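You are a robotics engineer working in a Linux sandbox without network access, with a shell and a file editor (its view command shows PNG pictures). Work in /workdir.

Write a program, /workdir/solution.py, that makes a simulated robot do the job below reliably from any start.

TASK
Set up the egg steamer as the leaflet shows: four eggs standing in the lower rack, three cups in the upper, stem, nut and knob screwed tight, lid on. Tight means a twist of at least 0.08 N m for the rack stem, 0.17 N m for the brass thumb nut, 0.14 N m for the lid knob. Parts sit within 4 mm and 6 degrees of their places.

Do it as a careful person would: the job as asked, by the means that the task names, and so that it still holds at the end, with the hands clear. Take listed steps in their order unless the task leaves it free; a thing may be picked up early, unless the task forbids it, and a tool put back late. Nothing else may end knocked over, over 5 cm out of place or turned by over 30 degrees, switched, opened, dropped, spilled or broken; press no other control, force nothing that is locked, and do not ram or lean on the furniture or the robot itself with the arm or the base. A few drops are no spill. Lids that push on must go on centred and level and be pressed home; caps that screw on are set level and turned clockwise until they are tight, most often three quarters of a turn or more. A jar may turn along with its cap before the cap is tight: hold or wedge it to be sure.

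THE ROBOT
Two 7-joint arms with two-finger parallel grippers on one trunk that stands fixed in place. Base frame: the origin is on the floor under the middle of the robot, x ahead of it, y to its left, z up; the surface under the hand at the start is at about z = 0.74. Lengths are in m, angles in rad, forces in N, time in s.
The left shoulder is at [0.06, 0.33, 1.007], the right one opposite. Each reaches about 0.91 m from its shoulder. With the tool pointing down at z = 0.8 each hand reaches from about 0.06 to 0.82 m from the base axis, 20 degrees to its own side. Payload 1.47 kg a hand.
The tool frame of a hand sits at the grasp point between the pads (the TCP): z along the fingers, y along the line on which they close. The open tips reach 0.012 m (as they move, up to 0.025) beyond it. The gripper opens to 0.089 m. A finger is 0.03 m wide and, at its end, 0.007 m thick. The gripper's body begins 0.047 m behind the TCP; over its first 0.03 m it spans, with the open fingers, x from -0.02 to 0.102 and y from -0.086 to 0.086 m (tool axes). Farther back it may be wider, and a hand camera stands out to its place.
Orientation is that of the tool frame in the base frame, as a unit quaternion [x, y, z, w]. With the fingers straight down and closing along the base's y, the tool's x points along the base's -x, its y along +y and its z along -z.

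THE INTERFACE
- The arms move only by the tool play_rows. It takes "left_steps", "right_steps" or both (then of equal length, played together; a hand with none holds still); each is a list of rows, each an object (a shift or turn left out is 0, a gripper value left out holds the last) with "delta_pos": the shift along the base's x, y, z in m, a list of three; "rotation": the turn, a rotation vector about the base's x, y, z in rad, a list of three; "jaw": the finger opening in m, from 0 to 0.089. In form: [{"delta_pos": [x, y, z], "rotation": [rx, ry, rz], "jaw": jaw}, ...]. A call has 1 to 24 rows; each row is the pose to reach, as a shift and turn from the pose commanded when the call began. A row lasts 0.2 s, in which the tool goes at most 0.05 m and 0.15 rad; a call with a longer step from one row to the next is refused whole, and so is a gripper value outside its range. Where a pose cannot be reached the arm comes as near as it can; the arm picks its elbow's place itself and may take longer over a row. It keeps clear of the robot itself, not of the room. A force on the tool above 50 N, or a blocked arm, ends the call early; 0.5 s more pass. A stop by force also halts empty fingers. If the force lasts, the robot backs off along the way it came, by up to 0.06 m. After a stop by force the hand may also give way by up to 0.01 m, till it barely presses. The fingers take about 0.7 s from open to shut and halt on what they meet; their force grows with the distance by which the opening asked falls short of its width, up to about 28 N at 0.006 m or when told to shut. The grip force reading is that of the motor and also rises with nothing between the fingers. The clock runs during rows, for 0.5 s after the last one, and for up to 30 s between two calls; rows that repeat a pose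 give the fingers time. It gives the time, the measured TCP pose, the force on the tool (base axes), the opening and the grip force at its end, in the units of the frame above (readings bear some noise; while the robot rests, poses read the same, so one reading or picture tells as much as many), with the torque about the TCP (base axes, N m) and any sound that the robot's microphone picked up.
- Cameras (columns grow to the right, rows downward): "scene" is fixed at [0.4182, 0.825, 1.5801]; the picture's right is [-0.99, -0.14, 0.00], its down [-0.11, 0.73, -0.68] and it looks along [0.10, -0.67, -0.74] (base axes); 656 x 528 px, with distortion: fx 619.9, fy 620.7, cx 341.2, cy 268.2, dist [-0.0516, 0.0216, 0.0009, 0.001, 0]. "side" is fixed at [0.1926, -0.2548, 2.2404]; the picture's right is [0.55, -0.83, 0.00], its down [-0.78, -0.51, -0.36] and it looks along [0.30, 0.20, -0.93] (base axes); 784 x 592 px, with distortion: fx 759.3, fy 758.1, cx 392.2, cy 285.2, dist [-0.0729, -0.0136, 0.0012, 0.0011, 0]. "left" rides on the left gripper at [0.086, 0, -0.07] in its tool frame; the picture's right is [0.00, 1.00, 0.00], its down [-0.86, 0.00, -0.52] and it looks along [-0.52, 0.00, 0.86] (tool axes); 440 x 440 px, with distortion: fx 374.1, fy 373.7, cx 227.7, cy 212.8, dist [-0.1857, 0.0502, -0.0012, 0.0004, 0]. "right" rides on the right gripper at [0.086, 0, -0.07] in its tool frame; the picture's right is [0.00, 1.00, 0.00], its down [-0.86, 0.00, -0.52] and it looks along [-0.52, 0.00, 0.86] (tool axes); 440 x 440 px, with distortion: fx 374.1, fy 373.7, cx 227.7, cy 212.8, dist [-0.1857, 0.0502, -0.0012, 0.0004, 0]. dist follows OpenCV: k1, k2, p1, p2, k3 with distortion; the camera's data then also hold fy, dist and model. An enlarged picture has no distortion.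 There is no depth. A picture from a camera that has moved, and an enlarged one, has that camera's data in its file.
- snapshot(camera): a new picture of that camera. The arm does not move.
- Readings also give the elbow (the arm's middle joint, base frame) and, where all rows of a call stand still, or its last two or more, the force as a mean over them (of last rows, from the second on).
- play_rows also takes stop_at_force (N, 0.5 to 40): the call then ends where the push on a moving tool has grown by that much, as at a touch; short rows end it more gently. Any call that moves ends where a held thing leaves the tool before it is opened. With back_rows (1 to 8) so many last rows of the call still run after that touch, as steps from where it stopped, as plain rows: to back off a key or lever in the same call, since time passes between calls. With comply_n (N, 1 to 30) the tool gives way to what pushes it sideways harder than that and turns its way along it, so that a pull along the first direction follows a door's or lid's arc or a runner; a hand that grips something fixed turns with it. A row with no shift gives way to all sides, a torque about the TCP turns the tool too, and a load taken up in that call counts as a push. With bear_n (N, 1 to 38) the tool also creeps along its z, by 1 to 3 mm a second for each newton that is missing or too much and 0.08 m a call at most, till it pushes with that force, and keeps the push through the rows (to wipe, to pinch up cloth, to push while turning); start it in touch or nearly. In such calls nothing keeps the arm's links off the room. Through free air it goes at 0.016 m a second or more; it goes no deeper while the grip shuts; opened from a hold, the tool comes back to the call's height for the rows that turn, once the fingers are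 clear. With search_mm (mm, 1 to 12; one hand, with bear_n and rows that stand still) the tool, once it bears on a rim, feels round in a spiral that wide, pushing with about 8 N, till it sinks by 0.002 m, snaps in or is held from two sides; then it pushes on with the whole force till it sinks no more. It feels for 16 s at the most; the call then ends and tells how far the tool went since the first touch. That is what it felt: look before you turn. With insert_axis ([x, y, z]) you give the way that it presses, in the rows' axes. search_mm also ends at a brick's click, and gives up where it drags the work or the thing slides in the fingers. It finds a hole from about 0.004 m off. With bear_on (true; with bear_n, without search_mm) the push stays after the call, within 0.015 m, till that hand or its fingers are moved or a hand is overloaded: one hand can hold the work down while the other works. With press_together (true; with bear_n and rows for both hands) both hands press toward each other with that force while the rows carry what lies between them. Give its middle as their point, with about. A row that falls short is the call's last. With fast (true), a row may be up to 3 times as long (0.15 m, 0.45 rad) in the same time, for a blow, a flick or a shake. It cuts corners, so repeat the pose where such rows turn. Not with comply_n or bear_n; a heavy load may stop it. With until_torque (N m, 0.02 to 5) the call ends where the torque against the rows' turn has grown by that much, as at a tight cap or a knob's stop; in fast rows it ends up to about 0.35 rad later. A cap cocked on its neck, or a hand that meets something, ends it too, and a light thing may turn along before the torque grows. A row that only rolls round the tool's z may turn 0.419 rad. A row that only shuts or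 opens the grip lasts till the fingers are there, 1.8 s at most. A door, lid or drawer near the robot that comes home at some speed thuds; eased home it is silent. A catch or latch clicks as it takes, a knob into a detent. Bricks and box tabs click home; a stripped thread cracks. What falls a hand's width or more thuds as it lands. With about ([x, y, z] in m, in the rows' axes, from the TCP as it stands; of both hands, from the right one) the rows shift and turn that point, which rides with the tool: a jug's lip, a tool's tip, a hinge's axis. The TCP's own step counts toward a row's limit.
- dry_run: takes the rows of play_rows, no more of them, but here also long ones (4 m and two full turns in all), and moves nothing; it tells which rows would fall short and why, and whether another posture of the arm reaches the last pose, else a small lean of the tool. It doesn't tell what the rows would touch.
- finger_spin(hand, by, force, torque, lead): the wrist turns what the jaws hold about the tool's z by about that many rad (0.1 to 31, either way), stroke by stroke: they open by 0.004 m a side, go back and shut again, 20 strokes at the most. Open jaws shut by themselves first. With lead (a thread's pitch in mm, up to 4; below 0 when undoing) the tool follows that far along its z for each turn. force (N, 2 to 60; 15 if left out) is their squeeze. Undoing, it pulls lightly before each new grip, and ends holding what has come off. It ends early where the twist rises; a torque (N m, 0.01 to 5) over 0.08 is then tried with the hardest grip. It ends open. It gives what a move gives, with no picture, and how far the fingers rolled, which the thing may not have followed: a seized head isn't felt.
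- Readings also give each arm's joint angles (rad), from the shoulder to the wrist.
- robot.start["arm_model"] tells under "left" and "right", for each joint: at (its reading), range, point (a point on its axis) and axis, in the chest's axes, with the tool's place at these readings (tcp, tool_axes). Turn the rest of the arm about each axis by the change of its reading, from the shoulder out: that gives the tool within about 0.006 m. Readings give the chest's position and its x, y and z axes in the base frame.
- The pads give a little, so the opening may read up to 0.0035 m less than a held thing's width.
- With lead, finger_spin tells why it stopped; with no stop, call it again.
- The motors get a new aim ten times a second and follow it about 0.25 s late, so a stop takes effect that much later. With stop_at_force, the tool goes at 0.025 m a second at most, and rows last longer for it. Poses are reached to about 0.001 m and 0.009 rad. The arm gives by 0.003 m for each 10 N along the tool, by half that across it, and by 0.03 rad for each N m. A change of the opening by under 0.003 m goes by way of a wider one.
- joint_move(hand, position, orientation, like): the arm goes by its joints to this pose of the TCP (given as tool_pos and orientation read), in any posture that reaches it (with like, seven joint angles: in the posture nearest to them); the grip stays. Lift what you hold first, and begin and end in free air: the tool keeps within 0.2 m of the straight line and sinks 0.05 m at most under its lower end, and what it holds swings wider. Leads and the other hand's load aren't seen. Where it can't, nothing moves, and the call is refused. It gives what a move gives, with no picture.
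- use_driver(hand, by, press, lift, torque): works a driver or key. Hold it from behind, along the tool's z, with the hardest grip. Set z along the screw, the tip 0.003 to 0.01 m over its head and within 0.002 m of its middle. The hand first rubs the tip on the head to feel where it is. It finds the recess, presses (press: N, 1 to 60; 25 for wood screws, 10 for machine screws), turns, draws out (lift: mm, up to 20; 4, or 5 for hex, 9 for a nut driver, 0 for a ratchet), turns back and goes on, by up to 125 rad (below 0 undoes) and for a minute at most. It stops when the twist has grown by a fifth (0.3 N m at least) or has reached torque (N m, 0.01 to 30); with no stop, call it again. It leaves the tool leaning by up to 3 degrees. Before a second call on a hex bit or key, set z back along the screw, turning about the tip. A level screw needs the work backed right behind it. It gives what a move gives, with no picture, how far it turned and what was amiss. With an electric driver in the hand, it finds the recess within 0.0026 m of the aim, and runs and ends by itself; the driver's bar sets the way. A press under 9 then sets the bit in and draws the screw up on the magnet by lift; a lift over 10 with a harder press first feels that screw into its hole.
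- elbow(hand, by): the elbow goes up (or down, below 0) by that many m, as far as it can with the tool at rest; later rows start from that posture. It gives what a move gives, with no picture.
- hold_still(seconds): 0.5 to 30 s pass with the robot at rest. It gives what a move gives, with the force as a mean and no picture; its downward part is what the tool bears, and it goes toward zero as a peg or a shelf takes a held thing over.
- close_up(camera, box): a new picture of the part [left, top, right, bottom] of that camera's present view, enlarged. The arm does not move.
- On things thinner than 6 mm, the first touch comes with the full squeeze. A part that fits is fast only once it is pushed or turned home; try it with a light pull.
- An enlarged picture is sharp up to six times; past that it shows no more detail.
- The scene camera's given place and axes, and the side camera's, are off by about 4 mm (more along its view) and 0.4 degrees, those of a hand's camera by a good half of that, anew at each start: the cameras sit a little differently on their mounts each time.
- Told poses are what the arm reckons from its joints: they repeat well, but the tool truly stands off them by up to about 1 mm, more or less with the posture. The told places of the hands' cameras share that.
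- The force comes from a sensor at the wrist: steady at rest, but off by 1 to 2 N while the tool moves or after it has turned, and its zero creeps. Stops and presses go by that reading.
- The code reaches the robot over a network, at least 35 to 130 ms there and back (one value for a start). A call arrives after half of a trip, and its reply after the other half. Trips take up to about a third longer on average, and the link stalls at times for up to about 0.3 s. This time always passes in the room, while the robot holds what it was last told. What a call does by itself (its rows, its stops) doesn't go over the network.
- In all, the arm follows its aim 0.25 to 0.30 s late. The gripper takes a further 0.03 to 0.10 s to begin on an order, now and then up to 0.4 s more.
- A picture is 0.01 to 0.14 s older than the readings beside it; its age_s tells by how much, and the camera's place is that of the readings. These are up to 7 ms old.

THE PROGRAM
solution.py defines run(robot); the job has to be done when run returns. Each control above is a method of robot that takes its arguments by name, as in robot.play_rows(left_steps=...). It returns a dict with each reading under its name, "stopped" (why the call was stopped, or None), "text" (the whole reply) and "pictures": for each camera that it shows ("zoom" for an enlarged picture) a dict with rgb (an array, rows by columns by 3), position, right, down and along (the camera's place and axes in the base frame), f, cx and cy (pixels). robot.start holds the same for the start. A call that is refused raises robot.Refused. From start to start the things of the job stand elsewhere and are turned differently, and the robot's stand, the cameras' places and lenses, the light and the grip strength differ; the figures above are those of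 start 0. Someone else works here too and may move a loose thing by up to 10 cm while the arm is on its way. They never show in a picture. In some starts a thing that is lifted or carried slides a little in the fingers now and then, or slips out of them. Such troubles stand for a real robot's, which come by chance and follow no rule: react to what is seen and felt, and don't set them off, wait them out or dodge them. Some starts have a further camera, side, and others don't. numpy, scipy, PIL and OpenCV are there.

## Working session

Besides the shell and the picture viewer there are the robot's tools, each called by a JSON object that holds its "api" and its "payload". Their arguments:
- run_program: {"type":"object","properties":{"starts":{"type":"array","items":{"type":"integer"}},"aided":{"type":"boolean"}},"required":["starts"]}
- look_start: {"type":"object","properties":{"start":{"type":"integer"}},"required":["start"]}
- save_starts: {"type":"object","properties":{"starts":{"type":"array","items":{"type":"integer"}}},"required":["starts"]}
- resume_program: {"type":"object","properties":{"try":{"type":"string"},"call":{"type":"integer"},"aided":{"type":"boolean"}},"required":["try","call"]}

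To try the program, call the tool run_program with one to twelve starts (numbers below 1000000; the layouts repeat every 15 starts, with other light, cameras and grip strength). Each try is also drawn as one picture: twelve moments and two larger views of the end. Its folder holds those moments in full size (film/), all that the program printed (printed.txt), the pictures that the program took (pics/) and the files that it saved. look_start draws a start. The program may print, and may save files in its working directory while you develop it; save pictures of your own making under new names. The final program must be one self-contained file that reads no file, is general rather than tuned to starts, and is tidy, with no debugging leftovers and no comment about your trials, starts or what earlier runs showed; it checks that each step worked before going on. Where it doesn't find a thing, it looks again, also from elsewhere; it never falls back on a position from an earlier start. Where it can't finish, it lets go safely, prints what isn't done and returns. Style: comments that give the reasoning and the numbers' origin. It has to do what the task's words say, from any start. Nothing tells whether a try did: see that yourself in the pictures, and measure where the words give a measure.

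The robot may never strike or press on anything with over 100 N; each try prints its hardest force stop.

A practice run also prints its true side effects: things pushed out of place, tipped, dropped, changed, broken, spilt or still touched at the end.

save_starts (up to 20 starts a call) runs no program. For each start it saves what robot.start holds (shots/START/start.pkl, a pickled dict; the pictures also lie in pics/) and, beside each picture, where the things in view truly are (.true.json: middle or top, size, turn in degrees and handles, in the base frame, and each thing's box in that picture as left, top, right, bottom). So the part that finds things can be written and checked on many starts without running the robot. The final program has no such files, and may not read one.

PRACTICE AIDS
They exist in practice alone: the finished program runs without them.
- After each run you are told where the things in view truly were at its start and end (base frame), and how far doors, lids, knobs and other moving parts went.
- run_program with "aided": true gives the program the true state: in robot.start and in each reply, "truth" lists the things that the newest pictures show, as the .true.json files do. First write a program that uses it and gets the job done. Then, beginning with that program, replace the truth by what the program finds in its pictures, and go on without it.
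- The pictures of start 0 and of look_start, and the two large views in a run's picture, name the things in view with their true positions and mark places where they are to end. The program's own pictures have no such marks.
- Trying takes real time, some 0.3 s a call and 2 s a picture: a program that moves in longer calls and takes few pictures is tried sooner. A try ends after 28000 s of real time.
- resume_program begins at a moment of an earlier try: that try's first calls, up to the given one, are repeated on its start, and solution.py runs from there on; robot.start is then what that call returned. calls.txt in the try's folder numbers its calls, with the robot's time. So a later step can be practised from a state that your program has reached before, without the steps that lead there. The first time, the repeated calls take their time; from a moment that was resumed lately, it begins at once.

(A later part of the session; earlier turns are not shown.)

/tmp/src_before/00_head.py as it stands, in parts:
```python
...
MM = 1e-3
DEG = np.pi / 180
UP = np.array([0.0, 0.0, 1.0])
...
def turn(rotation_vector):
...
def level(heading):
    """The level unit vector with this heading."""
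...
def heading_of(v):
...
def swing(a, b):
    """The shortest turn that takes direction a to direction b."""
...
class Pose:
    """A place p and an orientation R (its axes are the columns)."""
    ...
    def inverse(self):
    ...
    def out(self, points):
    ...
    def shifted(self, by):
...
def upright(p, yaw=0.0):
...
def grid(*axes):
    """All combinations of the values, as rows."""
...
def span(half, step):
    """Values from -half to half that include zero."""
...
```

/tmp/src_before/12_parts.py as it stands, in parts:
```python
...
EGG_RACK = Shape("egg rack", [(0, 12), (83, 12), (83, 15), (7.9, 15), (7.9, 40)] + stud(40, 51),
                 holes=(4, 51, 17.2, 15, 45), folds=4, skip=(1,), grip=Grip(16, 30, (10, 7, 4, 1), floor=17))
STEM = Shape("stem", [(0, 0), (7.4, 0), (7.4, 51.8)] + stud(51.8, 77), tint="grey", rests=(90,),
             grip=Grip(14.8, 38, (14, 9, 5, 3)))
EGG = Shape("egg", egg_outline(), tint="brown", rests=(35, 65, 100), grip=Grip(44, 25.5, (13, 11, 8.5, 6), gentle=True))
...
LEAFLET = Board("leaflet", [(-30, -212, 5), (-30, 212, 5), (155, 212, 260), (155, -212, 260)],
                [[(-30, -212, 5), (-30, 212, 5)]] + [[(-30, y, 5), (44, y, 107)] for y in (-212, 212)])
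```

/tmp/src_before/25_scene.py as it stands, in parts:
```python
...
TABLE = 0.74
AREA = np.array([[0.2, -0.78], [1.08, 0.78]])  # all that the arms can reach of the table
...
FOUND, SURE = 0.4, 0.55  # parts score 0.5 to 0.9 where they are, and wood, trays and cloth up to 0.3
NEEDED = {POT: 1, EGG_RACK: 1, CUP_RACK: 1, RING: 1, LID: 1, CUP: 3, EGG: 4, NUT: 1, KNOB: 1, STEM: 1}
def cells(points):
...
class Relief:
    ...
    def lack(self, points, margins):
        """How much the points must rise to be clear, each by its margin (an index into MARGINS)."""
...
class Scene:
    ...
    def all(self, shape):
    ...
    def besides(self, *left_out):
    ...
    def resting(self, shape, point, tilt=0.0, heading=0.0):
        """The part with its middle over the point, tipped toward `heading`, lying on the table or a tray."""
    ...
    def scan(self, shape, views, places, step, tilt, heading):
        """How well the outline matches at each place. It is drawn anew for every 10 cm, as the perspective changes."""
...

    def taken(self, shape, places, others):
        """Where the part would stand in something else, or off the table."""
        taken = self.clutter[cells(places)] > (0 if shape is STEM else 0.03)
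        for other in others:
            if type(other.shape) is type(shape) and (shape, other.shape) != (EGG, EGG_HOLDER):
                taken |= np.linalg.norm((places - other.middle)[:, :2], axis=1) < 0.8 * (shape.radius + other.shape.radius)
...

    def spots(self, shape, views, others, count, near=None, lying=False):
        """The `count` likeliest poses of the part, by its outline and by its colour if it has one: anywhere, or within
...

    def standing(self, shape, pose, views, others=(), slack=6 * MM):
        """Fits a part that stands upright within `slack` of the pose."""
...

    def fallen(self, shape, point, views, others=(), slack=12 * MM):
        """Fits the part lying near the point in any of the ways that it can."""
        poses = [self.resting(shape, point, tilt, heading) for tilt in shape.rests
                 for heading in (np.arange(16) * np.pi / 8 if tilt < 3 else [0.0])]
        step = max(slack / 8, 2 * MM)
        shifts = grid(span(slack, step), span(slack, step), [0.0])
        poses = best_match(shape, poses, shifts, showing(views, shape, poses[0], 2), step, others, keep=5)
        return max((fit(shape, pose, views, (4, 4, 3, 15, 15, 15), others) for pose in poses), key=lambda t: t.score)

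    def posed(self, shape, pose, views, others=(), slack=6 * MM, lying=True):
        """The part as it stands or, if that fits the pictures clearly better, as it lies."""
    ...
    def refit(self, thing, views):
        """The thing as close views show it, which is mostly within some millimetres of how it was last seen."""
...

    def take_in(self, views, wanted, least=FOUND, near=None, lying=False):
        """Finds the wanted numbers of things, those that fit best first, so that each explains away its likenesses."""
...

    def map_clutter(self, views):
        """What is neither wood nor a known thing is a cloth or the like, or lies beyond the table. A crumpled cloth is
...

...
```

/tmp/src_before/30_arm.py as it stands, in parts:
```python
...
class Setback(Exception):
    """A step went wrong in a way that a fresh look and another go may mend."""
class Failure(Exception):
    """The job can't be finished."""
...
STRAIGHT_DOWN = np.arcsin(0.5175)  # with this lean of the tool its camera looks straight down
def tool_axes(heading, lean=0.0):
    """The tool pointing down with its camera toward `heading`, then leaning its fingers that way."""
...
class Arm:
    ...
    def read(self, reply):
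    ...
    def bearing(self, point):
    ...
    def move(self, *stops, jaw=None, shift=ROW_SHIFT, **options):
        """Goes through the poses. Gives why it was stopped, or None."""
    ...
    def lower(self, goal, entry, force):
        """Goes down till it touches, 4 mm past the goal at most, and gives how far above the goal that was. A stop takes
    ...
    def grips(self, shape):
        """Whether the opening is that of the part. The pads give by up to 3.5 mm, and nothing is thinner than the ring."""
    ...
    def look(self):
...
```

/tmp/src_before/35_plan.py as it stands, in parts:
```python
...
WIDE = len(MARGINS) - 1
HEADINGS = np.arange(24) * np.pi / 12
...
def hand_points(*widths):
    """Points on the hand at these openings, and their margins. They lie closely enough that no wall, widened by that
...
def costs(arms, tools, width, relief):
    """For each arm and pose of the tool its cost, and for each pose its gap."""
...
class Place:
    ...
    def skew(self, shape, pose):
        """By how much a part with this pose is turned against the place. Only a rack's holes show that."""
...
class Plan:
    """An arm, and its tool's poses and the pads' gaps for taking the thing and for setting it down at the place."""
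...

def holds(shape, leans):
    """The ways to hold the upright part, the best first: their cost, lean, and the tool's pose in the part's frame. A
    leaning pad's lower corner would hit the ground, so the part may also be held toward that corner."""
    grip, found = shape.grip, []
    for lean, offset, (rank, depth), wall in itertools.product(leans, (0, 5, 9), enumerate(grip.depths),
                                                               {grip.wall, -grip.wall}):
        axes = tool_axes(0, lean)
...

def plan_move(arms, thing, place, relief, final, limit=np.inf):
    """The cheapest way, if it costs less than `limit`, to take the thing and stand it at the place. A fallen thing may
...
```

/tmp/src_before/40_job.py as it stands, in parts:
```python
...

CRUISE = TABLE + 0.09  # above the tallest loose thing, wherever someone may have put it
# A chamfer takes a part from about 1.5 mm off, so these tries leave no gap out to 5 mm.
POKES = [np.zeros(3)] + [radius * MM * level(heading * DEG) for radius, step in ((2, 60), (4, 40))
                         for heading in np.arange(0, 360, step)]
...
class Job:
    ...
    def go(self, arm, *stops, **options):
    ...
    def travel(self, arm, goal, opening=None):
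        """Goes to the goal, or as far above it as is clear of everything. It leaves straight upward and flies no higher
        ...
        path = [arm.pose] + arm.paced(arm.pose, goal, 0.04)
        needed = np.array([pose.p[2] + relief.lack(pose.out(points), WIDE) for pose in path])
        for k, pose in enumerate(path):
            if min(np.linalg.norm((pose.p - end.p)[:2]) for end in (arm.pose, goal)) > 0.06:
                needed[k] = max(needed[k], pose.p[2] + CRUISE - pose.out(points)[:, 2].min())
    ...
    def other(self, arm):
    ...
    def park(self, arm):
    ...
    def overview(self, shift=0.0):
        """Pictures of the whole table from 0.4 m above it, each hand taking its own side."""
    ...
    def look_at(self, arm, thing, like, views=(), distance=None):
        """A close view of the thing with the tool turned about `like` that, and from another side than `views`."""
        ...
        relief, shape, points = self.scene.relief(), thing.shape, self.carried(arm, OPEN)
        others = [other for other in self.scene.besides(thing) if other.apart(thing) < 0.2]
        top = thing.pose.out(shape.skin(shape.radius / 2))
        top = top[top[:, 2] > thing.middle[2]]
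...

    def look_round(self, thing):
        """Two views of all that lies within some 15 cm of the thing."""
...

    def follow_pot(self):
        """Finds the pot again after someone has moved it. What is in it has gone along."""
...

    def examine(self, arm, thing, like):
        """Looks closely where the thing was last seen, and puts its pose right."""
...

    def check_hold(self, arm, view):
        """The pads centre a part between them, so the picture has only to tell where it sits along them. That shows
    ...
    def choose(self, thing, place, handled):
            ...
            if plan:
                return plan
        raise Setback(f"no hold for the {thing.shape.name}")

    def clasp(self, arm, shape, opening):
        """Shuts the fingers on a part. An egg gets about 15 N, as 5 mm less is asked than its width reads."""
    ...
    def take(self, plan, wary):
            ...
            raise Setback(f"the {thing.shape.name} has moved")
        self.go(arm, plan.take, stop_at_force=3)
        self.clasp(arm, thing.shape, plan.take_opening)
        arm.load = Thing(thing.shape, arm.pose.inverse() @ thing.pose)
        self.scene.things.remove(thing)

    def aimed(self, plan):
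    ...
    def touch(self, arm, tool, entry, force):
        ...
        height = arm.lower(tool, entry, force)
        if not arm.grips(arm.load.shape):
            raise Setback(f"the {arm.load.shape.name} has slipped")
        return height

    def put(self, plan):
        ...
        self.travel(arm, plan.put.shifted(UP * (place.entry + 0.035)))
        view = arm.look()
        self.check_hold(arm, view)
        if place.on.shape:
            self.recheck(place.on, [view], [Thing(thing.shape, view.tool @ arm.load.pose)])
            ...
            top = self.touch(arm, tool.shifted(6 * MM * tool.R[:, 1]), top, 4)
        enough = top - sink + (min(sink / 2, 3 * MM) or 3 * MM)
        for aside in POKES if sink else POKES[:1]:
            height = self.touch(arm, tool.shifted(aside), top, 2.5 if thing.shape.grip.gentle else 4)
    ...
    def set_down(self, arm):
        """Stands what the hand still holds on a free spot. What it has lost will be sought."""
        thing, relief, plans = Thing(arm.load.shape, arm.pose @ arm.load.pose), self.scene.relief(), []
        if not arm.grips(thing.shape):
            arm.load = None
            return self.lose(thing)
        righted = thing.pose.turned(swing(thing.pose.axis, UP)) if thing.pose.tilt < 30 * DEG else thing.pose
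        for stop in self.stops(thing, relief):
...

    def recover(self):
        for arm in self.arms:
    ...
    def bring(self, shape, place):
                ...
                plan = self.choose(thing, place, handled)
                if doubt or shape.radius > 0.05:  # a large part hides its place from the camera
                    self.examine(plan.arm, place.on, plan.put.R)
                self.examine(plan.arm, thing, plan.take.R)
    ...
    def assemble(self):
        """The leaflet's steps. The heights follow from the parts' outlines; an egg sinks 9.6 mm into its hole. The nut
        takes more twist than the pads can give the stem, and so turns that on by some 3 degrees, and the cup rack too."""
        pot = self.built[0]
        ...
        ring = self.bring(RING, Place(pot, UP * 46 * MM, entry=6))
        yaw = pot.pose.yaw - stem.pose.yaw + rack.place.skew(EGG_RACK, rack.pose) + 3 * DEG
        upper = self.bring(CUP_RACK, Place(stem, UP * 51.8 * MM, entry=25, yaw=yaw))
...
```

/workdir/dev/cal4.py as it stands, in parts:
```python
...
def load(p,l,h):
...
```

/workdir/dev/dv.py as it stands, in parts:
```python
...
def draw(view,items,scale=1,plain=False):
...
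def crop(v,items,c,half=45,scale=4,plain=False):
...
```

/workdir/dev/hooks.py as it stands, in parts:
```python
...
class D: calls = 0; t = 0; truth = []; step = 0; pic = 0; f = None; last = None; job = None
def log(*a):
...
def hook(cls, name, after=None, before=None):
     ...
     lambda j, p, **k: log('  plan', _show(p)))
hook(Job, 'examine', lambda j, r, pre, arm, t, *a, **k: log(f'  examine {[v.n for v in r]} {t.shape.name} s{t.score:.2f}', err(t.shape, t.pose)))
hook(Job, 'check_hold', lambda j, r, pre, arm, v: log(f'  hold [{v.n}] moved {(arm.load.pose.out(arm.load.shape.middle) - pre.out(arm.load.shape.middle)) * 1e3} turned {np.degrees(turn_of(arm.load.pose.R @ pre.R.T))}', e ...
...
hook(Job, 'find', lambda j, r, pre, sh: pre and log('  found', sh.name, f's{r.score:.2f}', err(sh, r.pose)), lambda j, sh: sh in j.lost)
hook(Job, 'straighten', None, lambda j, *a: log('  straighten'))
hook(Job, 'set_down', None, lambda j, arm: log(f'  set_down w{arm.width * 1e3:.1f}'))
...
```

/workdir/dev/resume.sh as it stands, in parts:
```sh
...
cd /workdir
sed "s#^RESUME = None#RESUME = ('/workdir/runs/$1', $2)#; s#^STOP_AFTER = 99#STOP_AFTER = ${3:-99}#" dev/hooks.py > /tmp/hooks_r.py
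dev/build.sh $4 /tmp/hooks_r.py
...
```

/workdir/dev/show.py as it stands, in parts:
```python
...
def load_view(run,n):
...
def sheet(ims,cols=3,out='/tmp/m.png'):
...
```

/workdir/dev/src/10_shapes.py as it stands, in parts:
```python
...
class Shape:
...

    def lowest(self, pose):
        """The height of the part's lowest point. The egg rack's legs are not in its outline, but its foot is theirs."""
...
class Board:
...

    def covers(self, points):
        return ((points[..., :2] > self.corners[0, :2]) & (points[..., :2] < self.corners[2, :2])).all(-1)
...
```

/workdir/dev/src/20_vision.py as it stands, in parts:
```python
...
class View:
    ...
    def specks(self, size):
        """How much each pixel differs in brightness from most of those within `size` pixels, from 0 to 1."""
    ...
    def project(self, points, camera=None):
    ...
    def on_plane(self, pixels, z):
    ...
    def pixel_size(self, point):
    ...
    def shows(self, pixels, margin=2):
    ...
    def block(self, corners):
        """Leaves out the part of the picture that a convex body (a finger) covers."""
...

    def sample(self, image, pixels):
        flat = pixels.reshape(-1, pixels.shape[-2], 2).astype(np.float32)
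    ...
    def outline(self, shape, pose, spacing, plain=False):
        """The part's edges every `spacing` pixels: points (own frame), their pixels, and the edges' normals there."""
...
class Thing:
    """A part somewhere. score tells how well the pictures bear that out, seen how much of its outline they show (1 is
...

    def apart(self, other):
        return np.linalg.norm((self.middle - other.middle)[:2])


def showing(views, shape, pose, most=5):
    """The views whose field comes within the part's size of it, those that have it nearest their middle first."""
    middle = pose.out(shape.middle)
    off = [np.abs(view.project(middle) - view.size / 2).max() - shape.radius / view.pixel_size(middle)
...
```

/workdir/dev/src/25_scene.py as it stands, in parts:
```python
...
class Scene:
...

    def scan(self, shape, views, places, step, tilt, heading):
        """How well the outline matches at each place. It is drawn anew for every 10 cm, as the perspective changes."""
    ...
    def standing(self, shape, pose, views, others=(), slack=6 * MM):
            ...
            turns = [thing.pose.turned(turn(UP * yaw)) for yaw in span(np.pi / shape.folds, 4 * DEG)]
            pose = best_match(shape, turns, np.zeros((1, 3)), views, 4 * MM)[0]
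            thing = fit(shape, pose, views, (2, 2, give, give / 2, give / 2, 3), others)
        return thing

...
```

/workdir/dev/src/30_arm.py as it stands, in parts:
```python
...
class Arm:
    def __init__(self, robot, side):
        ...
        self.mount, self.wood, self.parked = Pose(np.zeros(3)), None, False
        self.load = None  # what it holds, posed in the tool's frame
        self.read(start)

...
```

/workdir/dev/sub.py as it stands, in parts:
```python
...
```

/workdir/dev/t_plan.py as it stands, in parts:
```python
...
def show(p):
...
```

View /tmp/m.png

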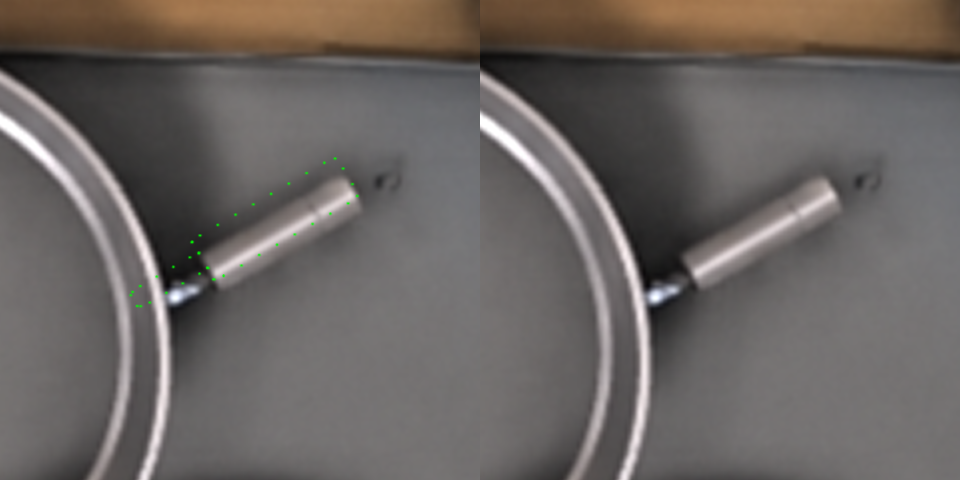

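```bash
cd /workdir; python3 - <<'E'
import sys; sys.path.insert(0,'dev')
from sub import sub
s=open('dev/src/25_scene.py').read()
a=s.index('    def spots(self'); b=s.index('    def standing(self')
s=s[:a]+'''    def tinted(self, shape, views, places, tilt):
        """How much of the part's colour the views show where its top would be at each place, from 0 to 1."""
        tinted = np.zeros(len(places)) if shape.tint else np.ones(len(places))
        for view in views if shape.tint else ():
            pixels = view.project(places + UP * (TABLE + (shape.radius if tilt else 0.7 * shape.height)))
            index = np.clip(pixels, 0, view.size - 1).astype(int)
            size = min(shape.radius, 0.04) / view.pixel_size(view.on_plane([view.centre], TABLE)[0])
            tint = view.tint(shape.tint) * (view.blocked == 0)
            if shape is STEM and not tilt:  # grey like the trays and seen nearly end on, but it glints
                tint = tint * view.specks(5 * size)
            blurred = cv2.GaussianBlur(tint, (0, 0), 0.4 * size)
            tinted = np.maximum(tinted, blurred[index[:, 1], index[:, 0]] * view.shows(pixels))
        return tinted

    def spots(self, shape, views, count, near=None, lying=False):
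        """The `count` likeliest poses of the part, by its outline and by its colour if it has one: anywhere, or within
        16 cm of a point."""
        step = 2.5 * MM if shape.radius < 0.03 else 5 * MM if shape.radius < 0.1 else 10 * MM
        low, high = AREA if near is None else np.clip(near[:2] + [[-0.16], [0.16]], *AREA)
        places = grid(np.arange(low[0], high[0], step), np.arange(low[1], high[1], step), [0.0])
        places = places[~self.taken(shape, places)]
        scores, ways = np.zeros(len(places)), np.zeros((len(places), 2))
        for tilt in [0.0, *shape.rests] if lying else [0.0]:
            tinted = self.tinted(shape, views, places, tilt)
            these = np.flatnonzero(tinted > 0.4)
            for heading in shape.headings(tilt):
                score = self.scan(shape, views, places[these], step, tilt, heading) * tinted[these]
                ways[these[score > scores[these]]] = tilt, heading
                scores[these] = np.maximum(scores[these], score)
        found = []
        while len(found) < count and scores.any():
            best = scores.argmax()
            found.append(self.resting(shape, places[best], *ways[best]))
            scores[np.linalg.norm(places - places[best], axis=1) < max(0.02, 0.4 * shape.radius)] = 0
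        return found

'''+s[b:]
open('dev/src/25_scene.py','w').write(s)
sub('25','''    def taken(self, shape, places, others):''','''    def taken(self, shape, places):''')
sub('25','''        for other in others:
            if type(other.shape)''','''        for other in self.things:
            if type(other.shape)''')
sub('25','''    def fallen(self, shape, point, views, others=(), slack=12 * MM):
        """Fits the part lying near the point in any of the ways that it can."""
        poses = [self.resting(shape, point, tilt, heading) for tilt in shape.rests
                 for heading in (np.arange(16) * np.pi / 8 if tilt < 3 else [0.0])]
        step = max(slack / 8, 2 * MM)
        shifts = grid(span(slack, step), span(slack, step), [0.0])
        poses = best_match(shape, poses, shifts, showing(views, shape, poses[0], 2), step, others, keep=5)
''','''    def fallen(self, shape, point, views, others=()):
        """Fits the part lying near the point in any of the ways that it can. Toppling moves its middle by about as much
        as it is taller than wide."""
        poses = [self.resting(shape, point, tilt, heading) for tilt in shape.rests for heading in shape.headings(tilt)]
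        shifts = grid(*[span(max(12 * MM, 0.7 * (shape.height - 2 * shape.radius)), 2 * MM)] * 2, [0.0])
        poses = best_match(shape, poses, shifts, showing(views, shape, poses[0], 2), 2 * MM, others, keep=5)
''')
s=open('dev/src/25_scene.py').read()
a=s.index('    def take_in(self'); b=s.index('    def map_clutter(self')
s=s[:a]+'''    def take_in(self, views, wanted, least=FOUND):
        """Finds the wanted numbers of things, those that fit best first, so that each explains away its likenesses."""
        for view, leaflet in itertools.product(views, self.all(LEAFLET)):
            view.block(leaflet.pose.out(LEAFLET.corners))  # it has pictures of the parts on it
        found = [self.posed(shape, pose, views, self.things, lying=shape is not STEM) for shape, count in wanted.items()
                 for pose in self.spots(shape, views, count + (9 if shape is STEM else 4))]
        for thing in sorted(found, key=lambda thing: -thing.score):
            if (thing.score > least and len(self.all(thing.shape)) < wanted[thing.shape]
                    and not self.taken(thing.shape, thing.middle[None])[0]):
                self.things.append(thing)

    def suspects(self, shape, views, near=None):
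        """What may be a missing part, standing or fallen, the likeliest first. The edges of known things are left out of
        the pictures, as a tray's rim would pass for the side of a lying stem."""
        for view, thing in itertools.product(views, self.things):
            if thing.shape is LEAFLET:
                view.block(thing.pose.out(LEAFLET.corners))
            elif shape is STEM:
                view.block_edges(thing)
        found = [self.posed(shape, pose, views, self.things) for pose in self.spots(shape, views, 8, near, True)]
        found.sort(key=lambda thing: -thing.score)
        return [thing for k, thing in enumerate(found) if thing.score > 0.25
                and all(thing.apart(better) > 0.02 for better in found[:k])]

'''+s[b:]
open('dev/src/25_scene.py','w').write(s)
sub('20','''    def sample(self, image, pixels):''','''    def block_edges(self, thing):
        for pixel in self.outline(thing.shape, thing.pose, 1.0)[1]:
            cv2.circle(self.blocked, np.clip(pixel, -9000, 9000).round().astype(int).tolist(), 3, 1, -1)

    def sample(self, image, pixels):''')
sub('10','''    def lowest(self, pose):''','''    def headings(self, tilt):
        """The ways in which it is sought lying at this tilt. The slimmer it is, the more it takes."""
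        count = 16 * max(1, round(self.height / self.radius / 3)) if 0 < tilt < 3 else 1
        return np.arange(count) * 2 * np.pi / count

    def lowest(self, pose):''')
sub('10','''    def covers(self, points):''','''    def headings(self, tilt):
        return span(8 * DEG, 4 * DEG)

    def covers(self, points):''')
E
cat > /tmp/t3.py <<'E'
__name__='x'
exec(open('/workdir/dev/show.py').read())
def scene_from(run,v,step):
    d=pickle.load(open(f'/workdir/runs/{run}/state{step}.pkl','rb')); S=Scene(); S.things=v.things; S.clutter=d['clutter']; S.known=d['known']; return S
run='022_start25'; V=[load_view(run,n) for n in (24,25)]; S=scene_from(run,V[0],3)
t0=time.time(); L=S.suspects(STEM,V,np.array([.76,-.39,.8])); print(time.time()-t0)
for t in L: print(t.middle*1e3,round(np.degrees(t.pose.tilt)),round(t.score,2))
t=L[0]
im=draw(V[0],[(STEM,x.pose) for x in L]); im[V[0].blocked>0]//=2
sheet([crop(V[0],[(STEM,t.pose)],t.middle,55,4),im],2)
E
python3 /tmp/t3.py; cat dev/t_det.py dev/det.sh
```

```text
10.879220485687256
[ 705.54 -560.96  747.71] 89 0.61
[ 749.44 -350.77  751.22] 96 0.48
[ 665.82 -335.97  751.41] 90 0.47
[ 640.3  -416.43  751.67] 100 0.36
exec(open('/workdir/dev/dv.py').read())
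def check(n,verbose=False):
    arms,V,T=load_survey(n); S=Scene(); t0=time.time(); found=S.survey(V); dt=time.time()-t0
    out=[];errs=[]
    for t in T:
        if t['name'] not in NAMES: continue
        sh=NAMES[t['name']]; c=np.array(t['centre']); L=[x for x in S.all(sh) if np.linalg.norm(x.middle-c)<0.015]
        if not L: out.append(f"MISS {sh.name} {c}"); continue
        x=L[0]; e=(x.middle-c)*1e3; dy=np.degrees(wrap(x.pose.yaw-tpose(t).yaw,2*np.pi/sh.folds)) if sh.folds else 0; x.ok=True
        errs.append((sh.name,x.score,*e,dy))
        if np.abs(e).max()>2.5 or abs(dy)>2 or abs(np.degrees(x.pose.tilt)-t['tilt'])>2 or t['tilt']>5 or x.score<0.45: out.append(f"{sh.name} s{x.score:.2f} e{e.round(1)} yaw{dy:.0f} tilt {np.degrees(x.pose.tilt):.0f}/{t['tilt']}")
    out+=[f"FALSE {x.shape.name} {x.middle} {x.score:.2f}" for x in S.things if x.shape in NEEDED and not hasattr(x,'ok')]
    rej=[x for x in found if not S.taken(x.shape,x.middle[None],S.things)[0] and x not in S.things and x.shape in NEEDED]; w=max(rej,key=lambda x:x.score)
    print(n,f'{dt:.0f}s',[len(S.all(k)) for k in (TRAY,LEAFLET,EGG_HOLDER)],f'| rej {w.shape.name} {w.score:.2f} |','; '.join(out),flush=True)
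    return S,V,errs
if __name__=='__main__':
    E=[]
    for n in map(int,sys.argv[1:]):
        S,V,e=check(n); E+=e; pickle.dump(([(x.shape.name,x.pose.p,x.pose.R,x.score) for x in S.things],S.clutter,S.known),open(f'/tmp/scene{n}.pkl','wb'))
    for k in sorted({e[0] for e in E}):
        a=np.array([e[1:] for e in E if e[0]==k]); print(k,'min',a[:,0].min().round(2),a.mean(0),a.std(0)[1:])
cd /workdir; (OMP_NUM_THREADS=1 python3 dev/t_det.py 16 17 18 19 20 21 22 23 > /tmp/o1 &  OMP_NUM_THREADS=1 python3 dev/t_det.py 24 25 26 27 28 29 30 >/tmp/o2; wait); sed 's/ yaw0 tilt 0\/0//g' /tmp/o1 /tmp/o2 | grep -v ' min '
```

View /tmp/m.png

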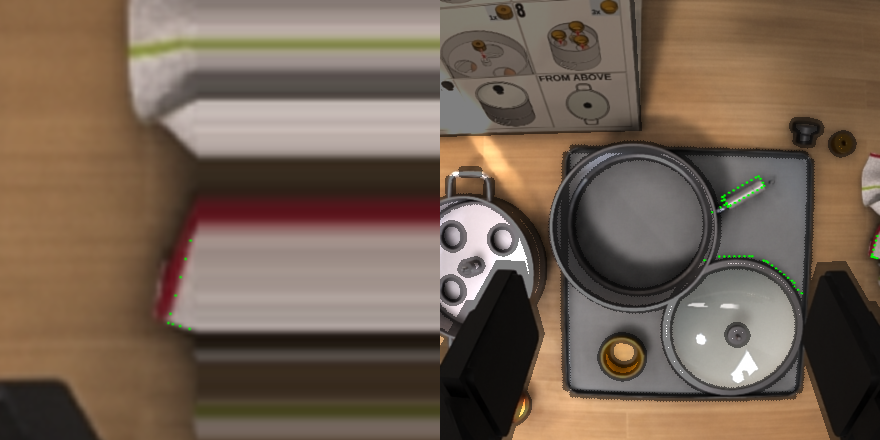

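```bash
cd /workdir; cat > /tmp/t4.py <<'E'
__name__='x'
exec(open('/workdir/dev/show.py').read())
def scene_from(run,v,step):
    d=pickle.load(open(f'/workdir/runs/{run}/state{step}.pkl','rb')); S=Scene(); S.things=v.things; S.clutter=d['clutter']; S.known=d['known']; return S
run='022_start25'; V=[load_view(run,n) for n in (24,25)]; S=scene_from(run,V[0],3)
ims=[]
for h in (116,120,124):
    p=S.resting(STEM,np.array([.745,-.353,.75]),np.pi/2,h*DEG)
    t=fit(STEM,p,V,(4,4,3,15,15,15),S.things); print(h,judge(STEM,p,V,S.things).score,t.middle*1e3,np.degrees(t.pose.tilt),np.degrees(heading_of(t.pose.axis)),t.score, match(STEM,p,grid(span(4*MM,2*MM),[0],[0]),V,2*MM,S.things))
    ims.append(crop(V[0],[(STEM,t.pose)],t.middle,55,4))
t=S.fallen(STEM,np.array([.745,-.353,.75]),V,S.things); print(t.middle*1e3,np.degrees(t.pose.tilt),t.score,match(STEM,t.pose,grid(span(4*MM,2*MM),[0],[0]),V,2*MM,S.things))
sheet(ims,3)
E
python3 /tmp/t4.py
```

```text
116 0.3286859104372487 [ 746.43 -352.43  750.77] 96.84098965393096 127.25069875058708 0.36557456450731796 [0.28 0.34 0.36 0.31 0.27]
120 0.3631930238372846 [ 746.86 -352.15  750.61] 97.22368228942065 127.70883681330434 0.3753865100474017 [0.22 0.34 0.42 0.32 0.25]
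124 0.2866046173775329 [ 746.8  -352.2   750.69] 97.57388922228122 128.0048241902719 0.3554457324210442 [0.22 0.33 0.41 0.35 0.21]
[ 749.36 -350.78  751.27] 96.4400172342848 0.46573835490644583 [0.32 0.35 0.35 0.28 0.17]
```

View /tmp/m.png

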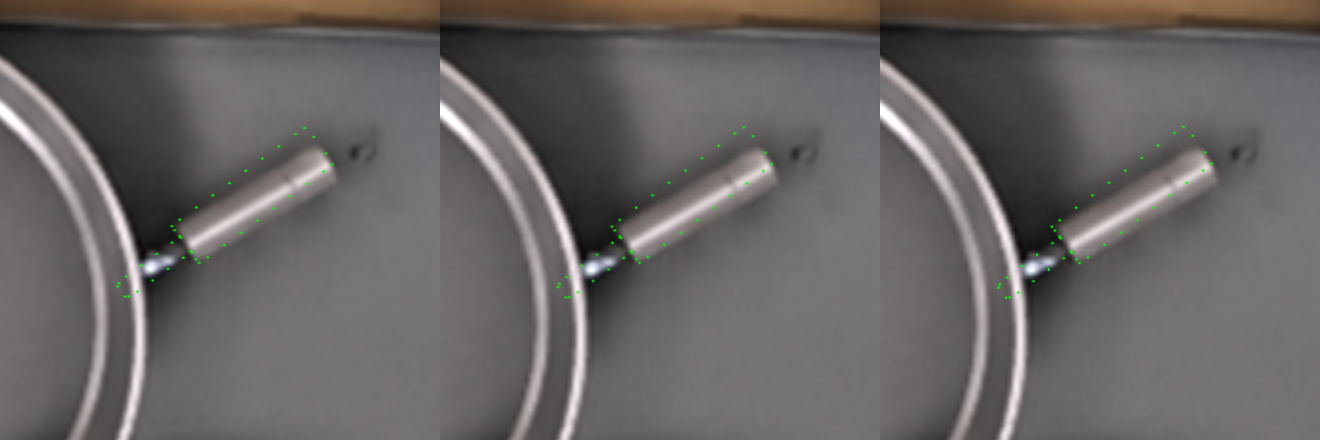

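```bash
cd /workdir; python3 - <<'E'
import sys; sys.path.insert(0,'dev')
from sub import sub
# scene
sub('25','''        poses = best_match(shape, poses, shifts, showing(views, shape, poses[0], 2), 2 * MM, others, keep=5)
        return max((fit(shape, pose, views, (4, 4, 3, 15, 15, 15), others) for pose in poses), key=lambda t: t.score)
''','''        poses = best_match(shape, poses, shifts, showing(views, shape, poses[0], 2), 2 * MM, others, keep=5)
        priors = (4, 4, 3, 15, 15, 15) if shape is EGG else (4, 4, 1, 2, 2, 15)  # only an egg rests at any tilt
        return max((fit(shape, pose, views, priors, others) for pose in poses), key=lambda thing: thing.score)
''')
sub('25','''            pose = best_match(shape, turns, np.zeros((1, 3)), views, 4 * MM)[0]
            thing = fit(shape, pose, views, (2, 2, give, give / 2, give / 2, 3), others)
''','''            poses = [thing.pose] + best_match(shape, turns, np.zeros((1, 3)), views, 4 * MM, others)
            kept, turned = (fit(shape, pose, views, (2, 2, give, give / 2, give / 2, 3), others) for pose in poses)
            thing = turned if turned.score > kept.score + 0.01 else kept
''')
sub('25','''        found.sort(key=lambda thing: -thing.score)
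        return [thing for k, thing in enumerate(found) if thing.score > 0.25
                and all(thing.apart(better) > 0.02 for better in found[:k])]
''','''        found.sort(key=lambda thing: -thing.score * min(thing.seen, 1.2))  # scraps come last
        return [thing for k, thing in enumerate(found) if thing.score > 0.25
                and all(thing.apart(better) > 0.02 for better in found[:k])]
''')
# plan
sub('35','''def holds(shape, leans):
    """The ways to hold the upright part, the best first: their cost, lean, and the tool's pose in the part's frame. A
    leaning pad's lower corner would hit the ground, so the part may also be held toward that corner."""
    grip, found = shape.grip, []
    for lean, offset, (rank, depth), wall in itertools.product(leans, (0, 5, 9), enumerate(grip.depths),
''','''def holds(shape, leans, offsets=(0,)):
    """The ways to hold the upright part, the best first: their cost, lean, and the tool's pose in the part's frame. A
    leaning pad's lower corner would hit the ground, so the part may be held some mm toward that corner: the offsets."""
    grip, found = shape.grip, []
    for lean, offset, (rank, depth), wall in itertools.product(leans, offsets, enumerate(grip.depths),
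''')
s=open('dev/src/35_plan.py').read()
a=s.index('def plan_move(')
s=s[:a]+'''def tilts_left(thing, lean):
    """How a hold with this lean may leave the thing at a stop. The tool can lean only so far there, so a fallen thing may
    be left partly righted if it rights itself from that or stays so, as an egg does; or it is laid down as it lay."""
    shape, tilt = thing.shape, thing.pose.tilt
    safe = np.inf if shape is EGG else 0.6 * np.arctan(2 * shape.outline[1, 0] / shape.height)
    lefts = {lean - np.clip(lean, low * DEG, 52.5 * DEG) for low in (-30, -45)}
    lefts = [left for left in lefts if not left or abs(left) < min(safe, tilt - 30 * DEG)]
    return lefts + [np.sign(lean) * tilt] if tilt > 45 * DEG > abs(abs(lean) - tilt) else lefts


def plan_move(arms, thing, place, relief, final, limit=np.inf):
    """The cheapest way, if it costs less than `limit`, to take the thing and set it down at the place."""
    shape, best = thing.shape, None
    frame = Pose(thing.pose.p, swing(UP, thing.pose.axis) @ turn(UP * heading_of(thing.pose.axis)))
    goal = upright(place.pose.p, frame.yaw + place.pose.yaw - thing.pose.yaw)
    shifts = np.arange(len(HEADINGS))
    barred = np.where((shifts - shifts[:, None]) * shape.folds % len(HEADINGS), np.inf, 0)  # a rack's holes have places
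    leans = span(37.5 * DEG, 7.5 * DEG)[1:] if final else span(52.5 * DEG + thing.pose.tilt, 7.5 * DEG)
    for hold_cost, lean, hold in holds(shape, leans, (0, 5, 9, -5, -9) if thing.pose.tilt > 45 * DEG else (0, 5, 9)):
        for left in [0.0] if final else tilts_left(thing, lean):
            base = hold_cost + abs(left) / (5 * DEG)
            if base + abs(lean - left) / (15 * DEG) >= limit:
                continue
            takes = [frame @ upright([0, 0, 0], heading) @ hold for heading in HEADINGS]
            take_cost, take_gaps = costs(arms, takes, shape.grip.width, relief)
            if base + take_cost.min() >= limit:
                continue
            tipped = Pose(np.zeros(3)).turned(turn([0, left, 0]), shape.middle)
            aims = [goal @ upright(-UP * shape.lowest(tipped), heading) @ tipped for heading in HEADINGS]
            put_cost, put_gaps = costs(arms, [aim @ hold for aim in aims], shape.grip.width, relief)
            # What is left tipped is righted most easily with its top toward the shoulder.
            put_cost += [[3 * aim.axis @ level(arm.bearing(goal.p)) + 3 * abs(np.sin(left)) for aim in aims] for arm in arms]
            total = base + take_cost[:, :, None] + put_cost[:, None, :] + barred
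            total += np.array([0.5 * arm.parked for arm in arms])[:, None, None]
            a, i, j = np.unravel_index(total.argmin(), total.shape)
            if total[a, i, j] < limit:
                limit = total[a, i, j]
                best = Plan(limit, arms[a], thing, place, (takes[i], aims[j] @ hold), (take_gaps[i], put_gaps[j]))
    return best
'''
open('dev/src/35_plan.py','w').write(s)
sub('30','''        self.load = None  # what it holds, posed in the tool's frame
''','''        self.load = self.plan = None  # what it holds, posed in the tool's frame, and the plan by which it took that
''')
# job
sub('40','''        needed = np.array([pose.p[2] + relief.lack(pose.out(points), WIDE) for pose in path])
''','''        needed = np.array([pose.p[2] + relief.lack(pose.out(points), WIDE) for pose in path])
        needed += 0.02 if arm.load else 0  # it may slide down in the fingers
''')
s=open('dev/src/40_job.py').read()
a=s.index('    def look_round(self'); b=s.index('    def follow_pot(self')
s=s[:a]+'''    def nearest(self, thing):
        return self.arms[int(thing.middle[1] < 0)]

    def look_round(self, thing):
        """Two views of all that lies within some 15 cm of the thing."""
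        arm, views = self.nearest(thing), []
        for _ in range(2):
            views.append(self.look_at(arm, thing, tool_axes(arm.bearing(thing.middle), STRAIGHT_DOWN), views, 0.34))
        return views

    def find(self, shape):
        """A loose part of this kind. One that has gone missing is sought where it was last seen, then everywhere."""
        if shape in self.lost:
            lost = self.lost.pop(shape)
            self.seek(shape, self.look_round(lost), lost.middle)
        for shift in (0.04, -0.03, None):
            loose = [thing for thing in self.scene.all(shape) if thing not in self.built]
            if loose:
                return min(loose, key=lambda thing: thing.pose.tilt + sum(map(thing.apart, self.built[:1])))
            if shift is None:
                raise Failure(f"the {shape.name} is nowhere to be seen")
            for arm in self.arms:
                self.park(arm)
            self.seek(shape, self.overview(shift))

    def seek(self, shape, views, near=None):
        """Looks closely at what may be the missing part, till it is."""
        for thing in self.scene.suspects(shape, views, near)[:3]:
            self.scene.things.append(thing)
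            if self.confirm(self.nearest(thing), thing):
                return
            self.scene.things.remove(thing)

    def lose(self, thing):
        self.lost[thing.shape] = Thing(thing.shape, self.scene.resting(thing.shape, thing.middle))
        self.scene.things = self.scene.besides(thing)

'''+s[b:]
a=s.index('    def examine(self'); b=s.index('    def check_hold(self')
s=s[:a]+'''    def confirm(self, arm, thing, like=None):
        """Looks closely where the thing is thought to be. If it is there, puts its pose right and gives the views."""
        like = tool_axes(arm.bearing(thing.middle)) if like is None else like
        views = [self.look_at(arm, thing, like)]
        found = self.scene.refit(thing, views)
        if thing.shape is EGG or found.pose.tilt > 10 * DEG or found.score < SURE:
            views.append(self.look_at(arm, found if found.score > FOUND else thing, like, views))
            found = self.scene.refit(thing, views)
        if found.score < FOUND:
            return []
        thing.pose, thing.score = found.pose, found.score
        return views

    def examine(self, arm, thing, like=None):
        views = self.confirm(arm, thing, like)
        if not views:
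            self.follow_pot() if thing in self.built else self.lose(thing)
            raise Setback(f"the {thing.shape.name} isn't where it was")
        return views

'''+s[b:]
open('dev/src/40_job.py','w').write(s)
sub('40','''        others = [other for other in self.scene.besides(thing) if other.apart(thing) < 0.2]
''','''        others = [other for other in self.scene.things if other.apart(thing) < 0.2 and not other.twin_of(thing)]
''')
sub('20','''    def apart(self, other):
        return np.linalg.norm((self.middle - other.middle)[:2])
''','''    def apart(self, other):
        return np.linalg.norm((self.middle - other.middle)[:2])

    def twin_of(self, other):
        """Whether both stand for the same real thing."""
        return self.shape is other.shape and self.apart(other) < max(self.shape.radius, self.shape.height / 2)
''')
sub('40','''                return plan
        raise Setback(f"no hold''','''                return plan
        self.examine(self.nearest(thing), thing)  # it may not be as it seemed
        raise Setback(f"no hold''')
sub('40','''        self.go(arm, plan.take, stop_at_force=3)
        self.clasp(arm, thing.shape, plan.take_opening)
        arm.load = Thing(thing.shape, arm.pose.inverse() @ thing.pose)
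        self.scene.things.remove(thing)
''','''        if arm.move(plan.take, stop_at_force=3):
            self.scene.mark(arm.pose.out(hand_points(arm.width)[0]))
            raise Setback(f"the fingers met something beside the {thing.shape.name}")
        self.clasp(arm, thing.shape, plan.take_opening)
        arm.load, arm.plan = Thing(thing.shape, arm.pose.inverse() @ thing.pose), plan
        self.scene.things.remove(thing)
        self.go(arm, plan.take.shifted(UP * LIFT), shift=0.02)
        self.check_grip(arm)

    def check_grip(self, arm):
        if not arm.grips(arm.load.shape):
            raise Setback(f"the {arm.load.shape.name} has slipped")
''')
sub('40','''        if not arm.grips(arm.load.shape):
            raise Setback(f"the {arm.load.shape.name} has slipped")
        return height
''','''        self.check_grip(arm)
        return height
''')
sub('40','''        view = arm.look()
        self.check_hold(arm, view)
''','''        self.check_grip(arm)
        view = arm.look()
        self.check_hold(arm, view)
''')
sub('40','''        enough = top - sink + (min(sink / 2, 3 * MM) or 3 * MM)
''','''        enough = top - sink + (min(sink / 2, 3 * MM) or 3 * MM) if place.on.shape else 0.01
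''')
sub('40','''        """Stands what the hand still holds on a free spot. What it has lost will be sought."""
        thing, relief, plans = Thing(arm.load.shape, arm.pose @ arm.load.pose), self.scene.relief(), []
        if not arm.grips(thing.shape):
            arm.load = None
            return self.lose(thing)
''','''        """Stands what the hand holds on a free spot."""
        if not arm.grips(arm.load.shape):
            return self.write_off(arm)
        thing, relief, plans = Thing(arm.load.shape, arm.pose @ arm.load.pose), self.scene.relief(), []
''')
sub('40','''    def recover(self):''','''    def write_off(self, arm):
        """The load has slipped. If the fingers have caught it by another part, it goes back where it came from. The next
        look will tell how it has landed."""
        plan = arm.plan
        if arm.width > 1 * MM:
            self.travel(arm, plan.take.shifted(UP * LIFT))
            arm.lower(plan.take, LIFT, 3)
            arm.grip(plan.take_opening)
        slipped, arm.load = Thing(arm.load.shape, arm.pose @ arm.load.pose), None
        if slipped.apart(plan.thing) < 0.02:
            self.scene.things.append(plan.thing)
        else:
            self.lose(slipped)

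    def recover(self):''')
sub('40','''                if doubt or shape.radius > 0.05:  # a large part hides its place from the camera
''','''                # A large part hides its place from the camera, in the hand and when it is on it.
                if (doubt or shape.radius > 0.05) and thing.apart(place.on) > 0.03:
''')
sub('40','''CRUISE = TABLE + 0.09  # above the tallest loose thing, wherever someone may have put it
''','''CRUISE = TABLE + 0.09  # above the tallest loose thing, wherever someone may have put it
LIFT = 0.07  # a part goes straight up this far, off its peg or stud and clear of its neighbours
''')
sub('25','''    def scan(self, shape''','''    def mark(self, hand):
        """Notes that the lowest of these points of a hand have met something."""
        tips = hand[hand[:, 2] < hand[:, 2].min() + 2 * MM]
        self.clutter[cells(tips)] = tips[:, 2] - TABLE

    def scan(self, shape''')
sub('40','''rack.place.skew(EGG_RACK, rack.pose) + 3 * DEG''','''rack.place.skew(EGG_RACK, rack.pose) + 2 * DEG''')
sub('40','''turns that on by some 3 degrees''','''turns that on by some 2 degrees''')
sub('dev/hooks.py',"""hook(Job, 'examine', lambda j, r, pre, arm, t, *a, **k: log(f'  examine {[v.n for v in r]}""","""hook(Job, 'confirm', lambda j, r, pre, arm, t, *a, **k: log(f'  examine {[v.n for v in r] or ("NOT THERE", D.pic)}""")
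sub('dev/hooks.py',"""hook(Job, 'straighten',""","""hook(Scene, 'suspects', lambda s, r, pre, sh, *a: log(f'  suspects [{D.pic}]', *[f'{t.middle[:2] * 1e3} t{np.degrees(t.pose.tilt):.0f} s{t.score:.2f}/{t.seen:.1f};' for t in r[:4]]))
hook(Job, 'straighten',""")
sub('dev/t_det.py',"""    rej=[x for x in found if not S.taken(x.shape,x.middle[None],S.things)[0] and x not in S.things and x.shape in NEEDED]; w=max(rej,key=lambda x:x.score)
""","")
sub('dev/t_det.py',"""f'| rej {w.shape.name} {w.score:.2f} |',""","")
E
python3 /tmp/t3.py; grep -n "self.put(min" -B12 dev/src/40_job.py | head -30; time bash dev/det.sh
```

```text
13.027733564376831
[ 749.36 -350.52  751.43] 90 0.47
[ 639.93 -416.91  751.44] 90 0.31
[ 665.84 -336.01  751.4 ] 90 0.48
[ 705.52 -561.02  747.44] 90 0.61
341-    def set_down(self, arm):
342-        """Stands what the hand holds on a free spot."""
343-        if not arm.grips(arm.load.shape):
344-            return self.write_off(arm)
345-        thing, relief, plans = Thing(arm.load.shape, arm.pose @ arm.load.pose), self.scene.relief(), []
346-        righted = thing.pose.turned(swing(thing.pose.axis, UP)) if thing.pose.tilt < 30 * DEG else thing.pose
347-        for stop in self.stops(thing, relief):
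348-            pose = righted.shifted(stop.pose.p - [*righted.p[:2], thing.shape.lowest(righted)])
349-            tools = [pose.turned(turn(UP * heading)) @ arm.load.pose.inverse() for heading in HEADINGS]
350-            cost, gaps = costs([arm], tools, thing.shape.grip.width, relief)
351-            k = cost.argmin()
352-            plans.append(Plan(cost[0, k], arm, thing, stop, (arm.pose, tools[k]), (0, gaps[k])))
353:        self.put(min(plans, key=lambda plan: plan.cost))
16 29s [2, 1, 2] 
17 27s [2, 1, 2] 
18 34s [2, 1, 3] 
19 30s [2, 1, 3] cup rack s0.74 e[-2.6  0.5  0. ]; egg s0.64 e[-3.1  0.9 -0.6]; egg s0.68 e[-1.9  0.1 -0.1] yaw0 tilt 33/32; stem s0.36 e[-0.4  1.8  0.5]
20 38s [2, 1, 3] 
21 29s [2, 1, 3] 
22 26s [2, 1, 4] stem s0.43 e[-0.2  1.1  0.5]
23 26s [2, 1, 3] egg s0.57 e[-0.9 -0.4  0. ] yaw0 tilt 16/0; stem s0.39 e[-1.7  2.   0.5]
24 31s [2, 1, 2] 
25 27s [2, 1, 3] stem s0.42 e[-0.7  0.3  0.5]; knob s0.50 e[0.1 0.6 0.1] yaw0 tilt 66/65
26 34s [2, 1, 4] egg s0.52 e[ 0.  -1.1  1.6] yaw0 tilt 104/100; stem s0.43 e[-0.1  1.6  0.5]
27 31s [2, 1, 4] egg s0.86 e[-0.4 -0.3  0.3] yaw0 tilt 55/55; stem s0.42 e[-1.9  0.9  0.5]
28 33s [2, 1, 3] 
29 29s [2, 1, 2] 
30 27s [2, 1, 3] 
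real	4m0.530s
user	7m29.103s
sys	0m2.329s
```

```bash
cd /workdir; time (OMP_NUM_THREADS=1 python3 dev/t_plan.py 16 17 18 19 20 21 22 23 > /tmp/o1 & OMP_NUM_THREADS=1 python3 dev/t_plan.py 24 25 26 27 28 29 30 > /tmp/o2; wait); cat /tmp/o1 /tmp/o2 | cut -c1-200
```

```text
16 knob [ 0.92 -0.45]: r c11.5 h0 l45>h-60 l45 d6.0 | r c0.2 h53 l0>h24 l0 d11.0 |
17 cup [0.93 0.26]: l c14.0 h-15 l52>h60 l52 d4.0 g6,10 | l c0.7 h-52 l0>h-51 l0 d4.0 |
18 nut [ 0.89 -0.28]: r c10.0 h30 l37>h63 l37 o-9 d2.0 |
   cup [0.91 0.28]: l c7.0 h-15 l37>h45 l37 d10.0 | l c0.8 h-64 l0>h-61 l0 d4.0 |
19 nut [ 0.86 -0.46]: r c7.0 h-15 l30>h2 l30 o-9 d5.0 |
20 nut [ 0.91 -0.36]: r c12.0 h15 l45>h105 l45 o-9 d3.5 | r c0.1 h65 l0>h22 l0 d6.5 |
21 nut [ 0.84 -0.58]: r c10.6 h-30 l30>h61 l30 o-9 d5.0 g6,10 |
22 nut [ 0.88 -0.33]: r c7.6 h0 l30>h57 l30 o-9 d5.0 |
   cup [0.85 0.4 ]: l c7.6 h0 l22>h-123 l23 o-5 d1.0 |
   knob [ 0.93 -0.39]: r c11.7 h-15 l45>h-60 l45 d4.0 | l c0.3 h-37 l0>h-26 l0 d11.0 |
23 egg [0.42 0.25] tilt16: l c1.1 h-88 l16>h-15 l0 d13.0 | l c6.1 h-15 l7>h-30 l7 d6.0 g10,3 |
   nut [ 0.89 -0.31]: r c7.9 h0 l30>h62 l30 o-5 d2.0 |
   cup [0.93 0.35]: l c10.7 h15 l45>h60 l45 d3.0 | l c1.3 h-49 l0>h59 l0 d4.0 |
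24 egg [0.4  0.24]: l c0.2 h-15 l0>h-15 l0 d13.0 | l c7.5 h-15 l7>h-30 l8 d6.0 g10,3 |
   nut [ 0.87 -0.46]: r c7.3 h-15 l30>h2 l30 o-9 d5.0 |
   cup [0.9  0.31]: l c6.7 h-15 l37>h45 l37 d10.0 | r c1.0 h41 l0>h58 l0 d4.0 |
25 nut [ 0.82 -0.5 ]: r c6.1 h-30 l22>h30 l23 o-5 d3.5 g6,10 |
   knob [ 0.83 -0.44] tilt66: r c18.6 h-1 l17>h-105 l17 o5 d11.0 t66 | r c4.9 h-105 l28>h-2 l37 d11.0 |
26 egg [0.41 0.22] tilt104: l c18.0 h-1 l1>h28 l45 o9 d11.0 t60 | l c7.2 h-152 l38>h43 l22 o5 d6.0 | l c6.2 h-1 l7>h-29 l7 d6.0 g10,3 |
   cup [0.93 0.37]: l c11.1 h0 l45>h60 l45 d4.0 | l c1.2 h-49 l0>h-120 l0 d4.0 |
   knob [ 0.9  -0.37]: r c6.3 h15 l37>h62 l38 d11.0 |
27 cup [0.92 0.35]: l c8.9 h-15 l45>h60 l45 d10.0 | l c1.3 h-49 l0>h58 l0 d4.0 |
28 cup [0.92 0.37]: l c9.5 h-15 l45>h60 l45 d4.0 | l c1.2 h-49 l0>h57 l0 d4.0 |
29 
30 egg [0.43 0.24]: l c0.0 h-15 l0>h-15 l0 d13.0 | l c6.1 h-15 l7>h-30 l7 d6.0 g10,3 |
   cup [0.88 0.32]: l c8.7 h0 l30>h-58 l30 o-9 d2.0 |
real	2m1.027s
user	3m48.472s
sys	0m0.890s
```

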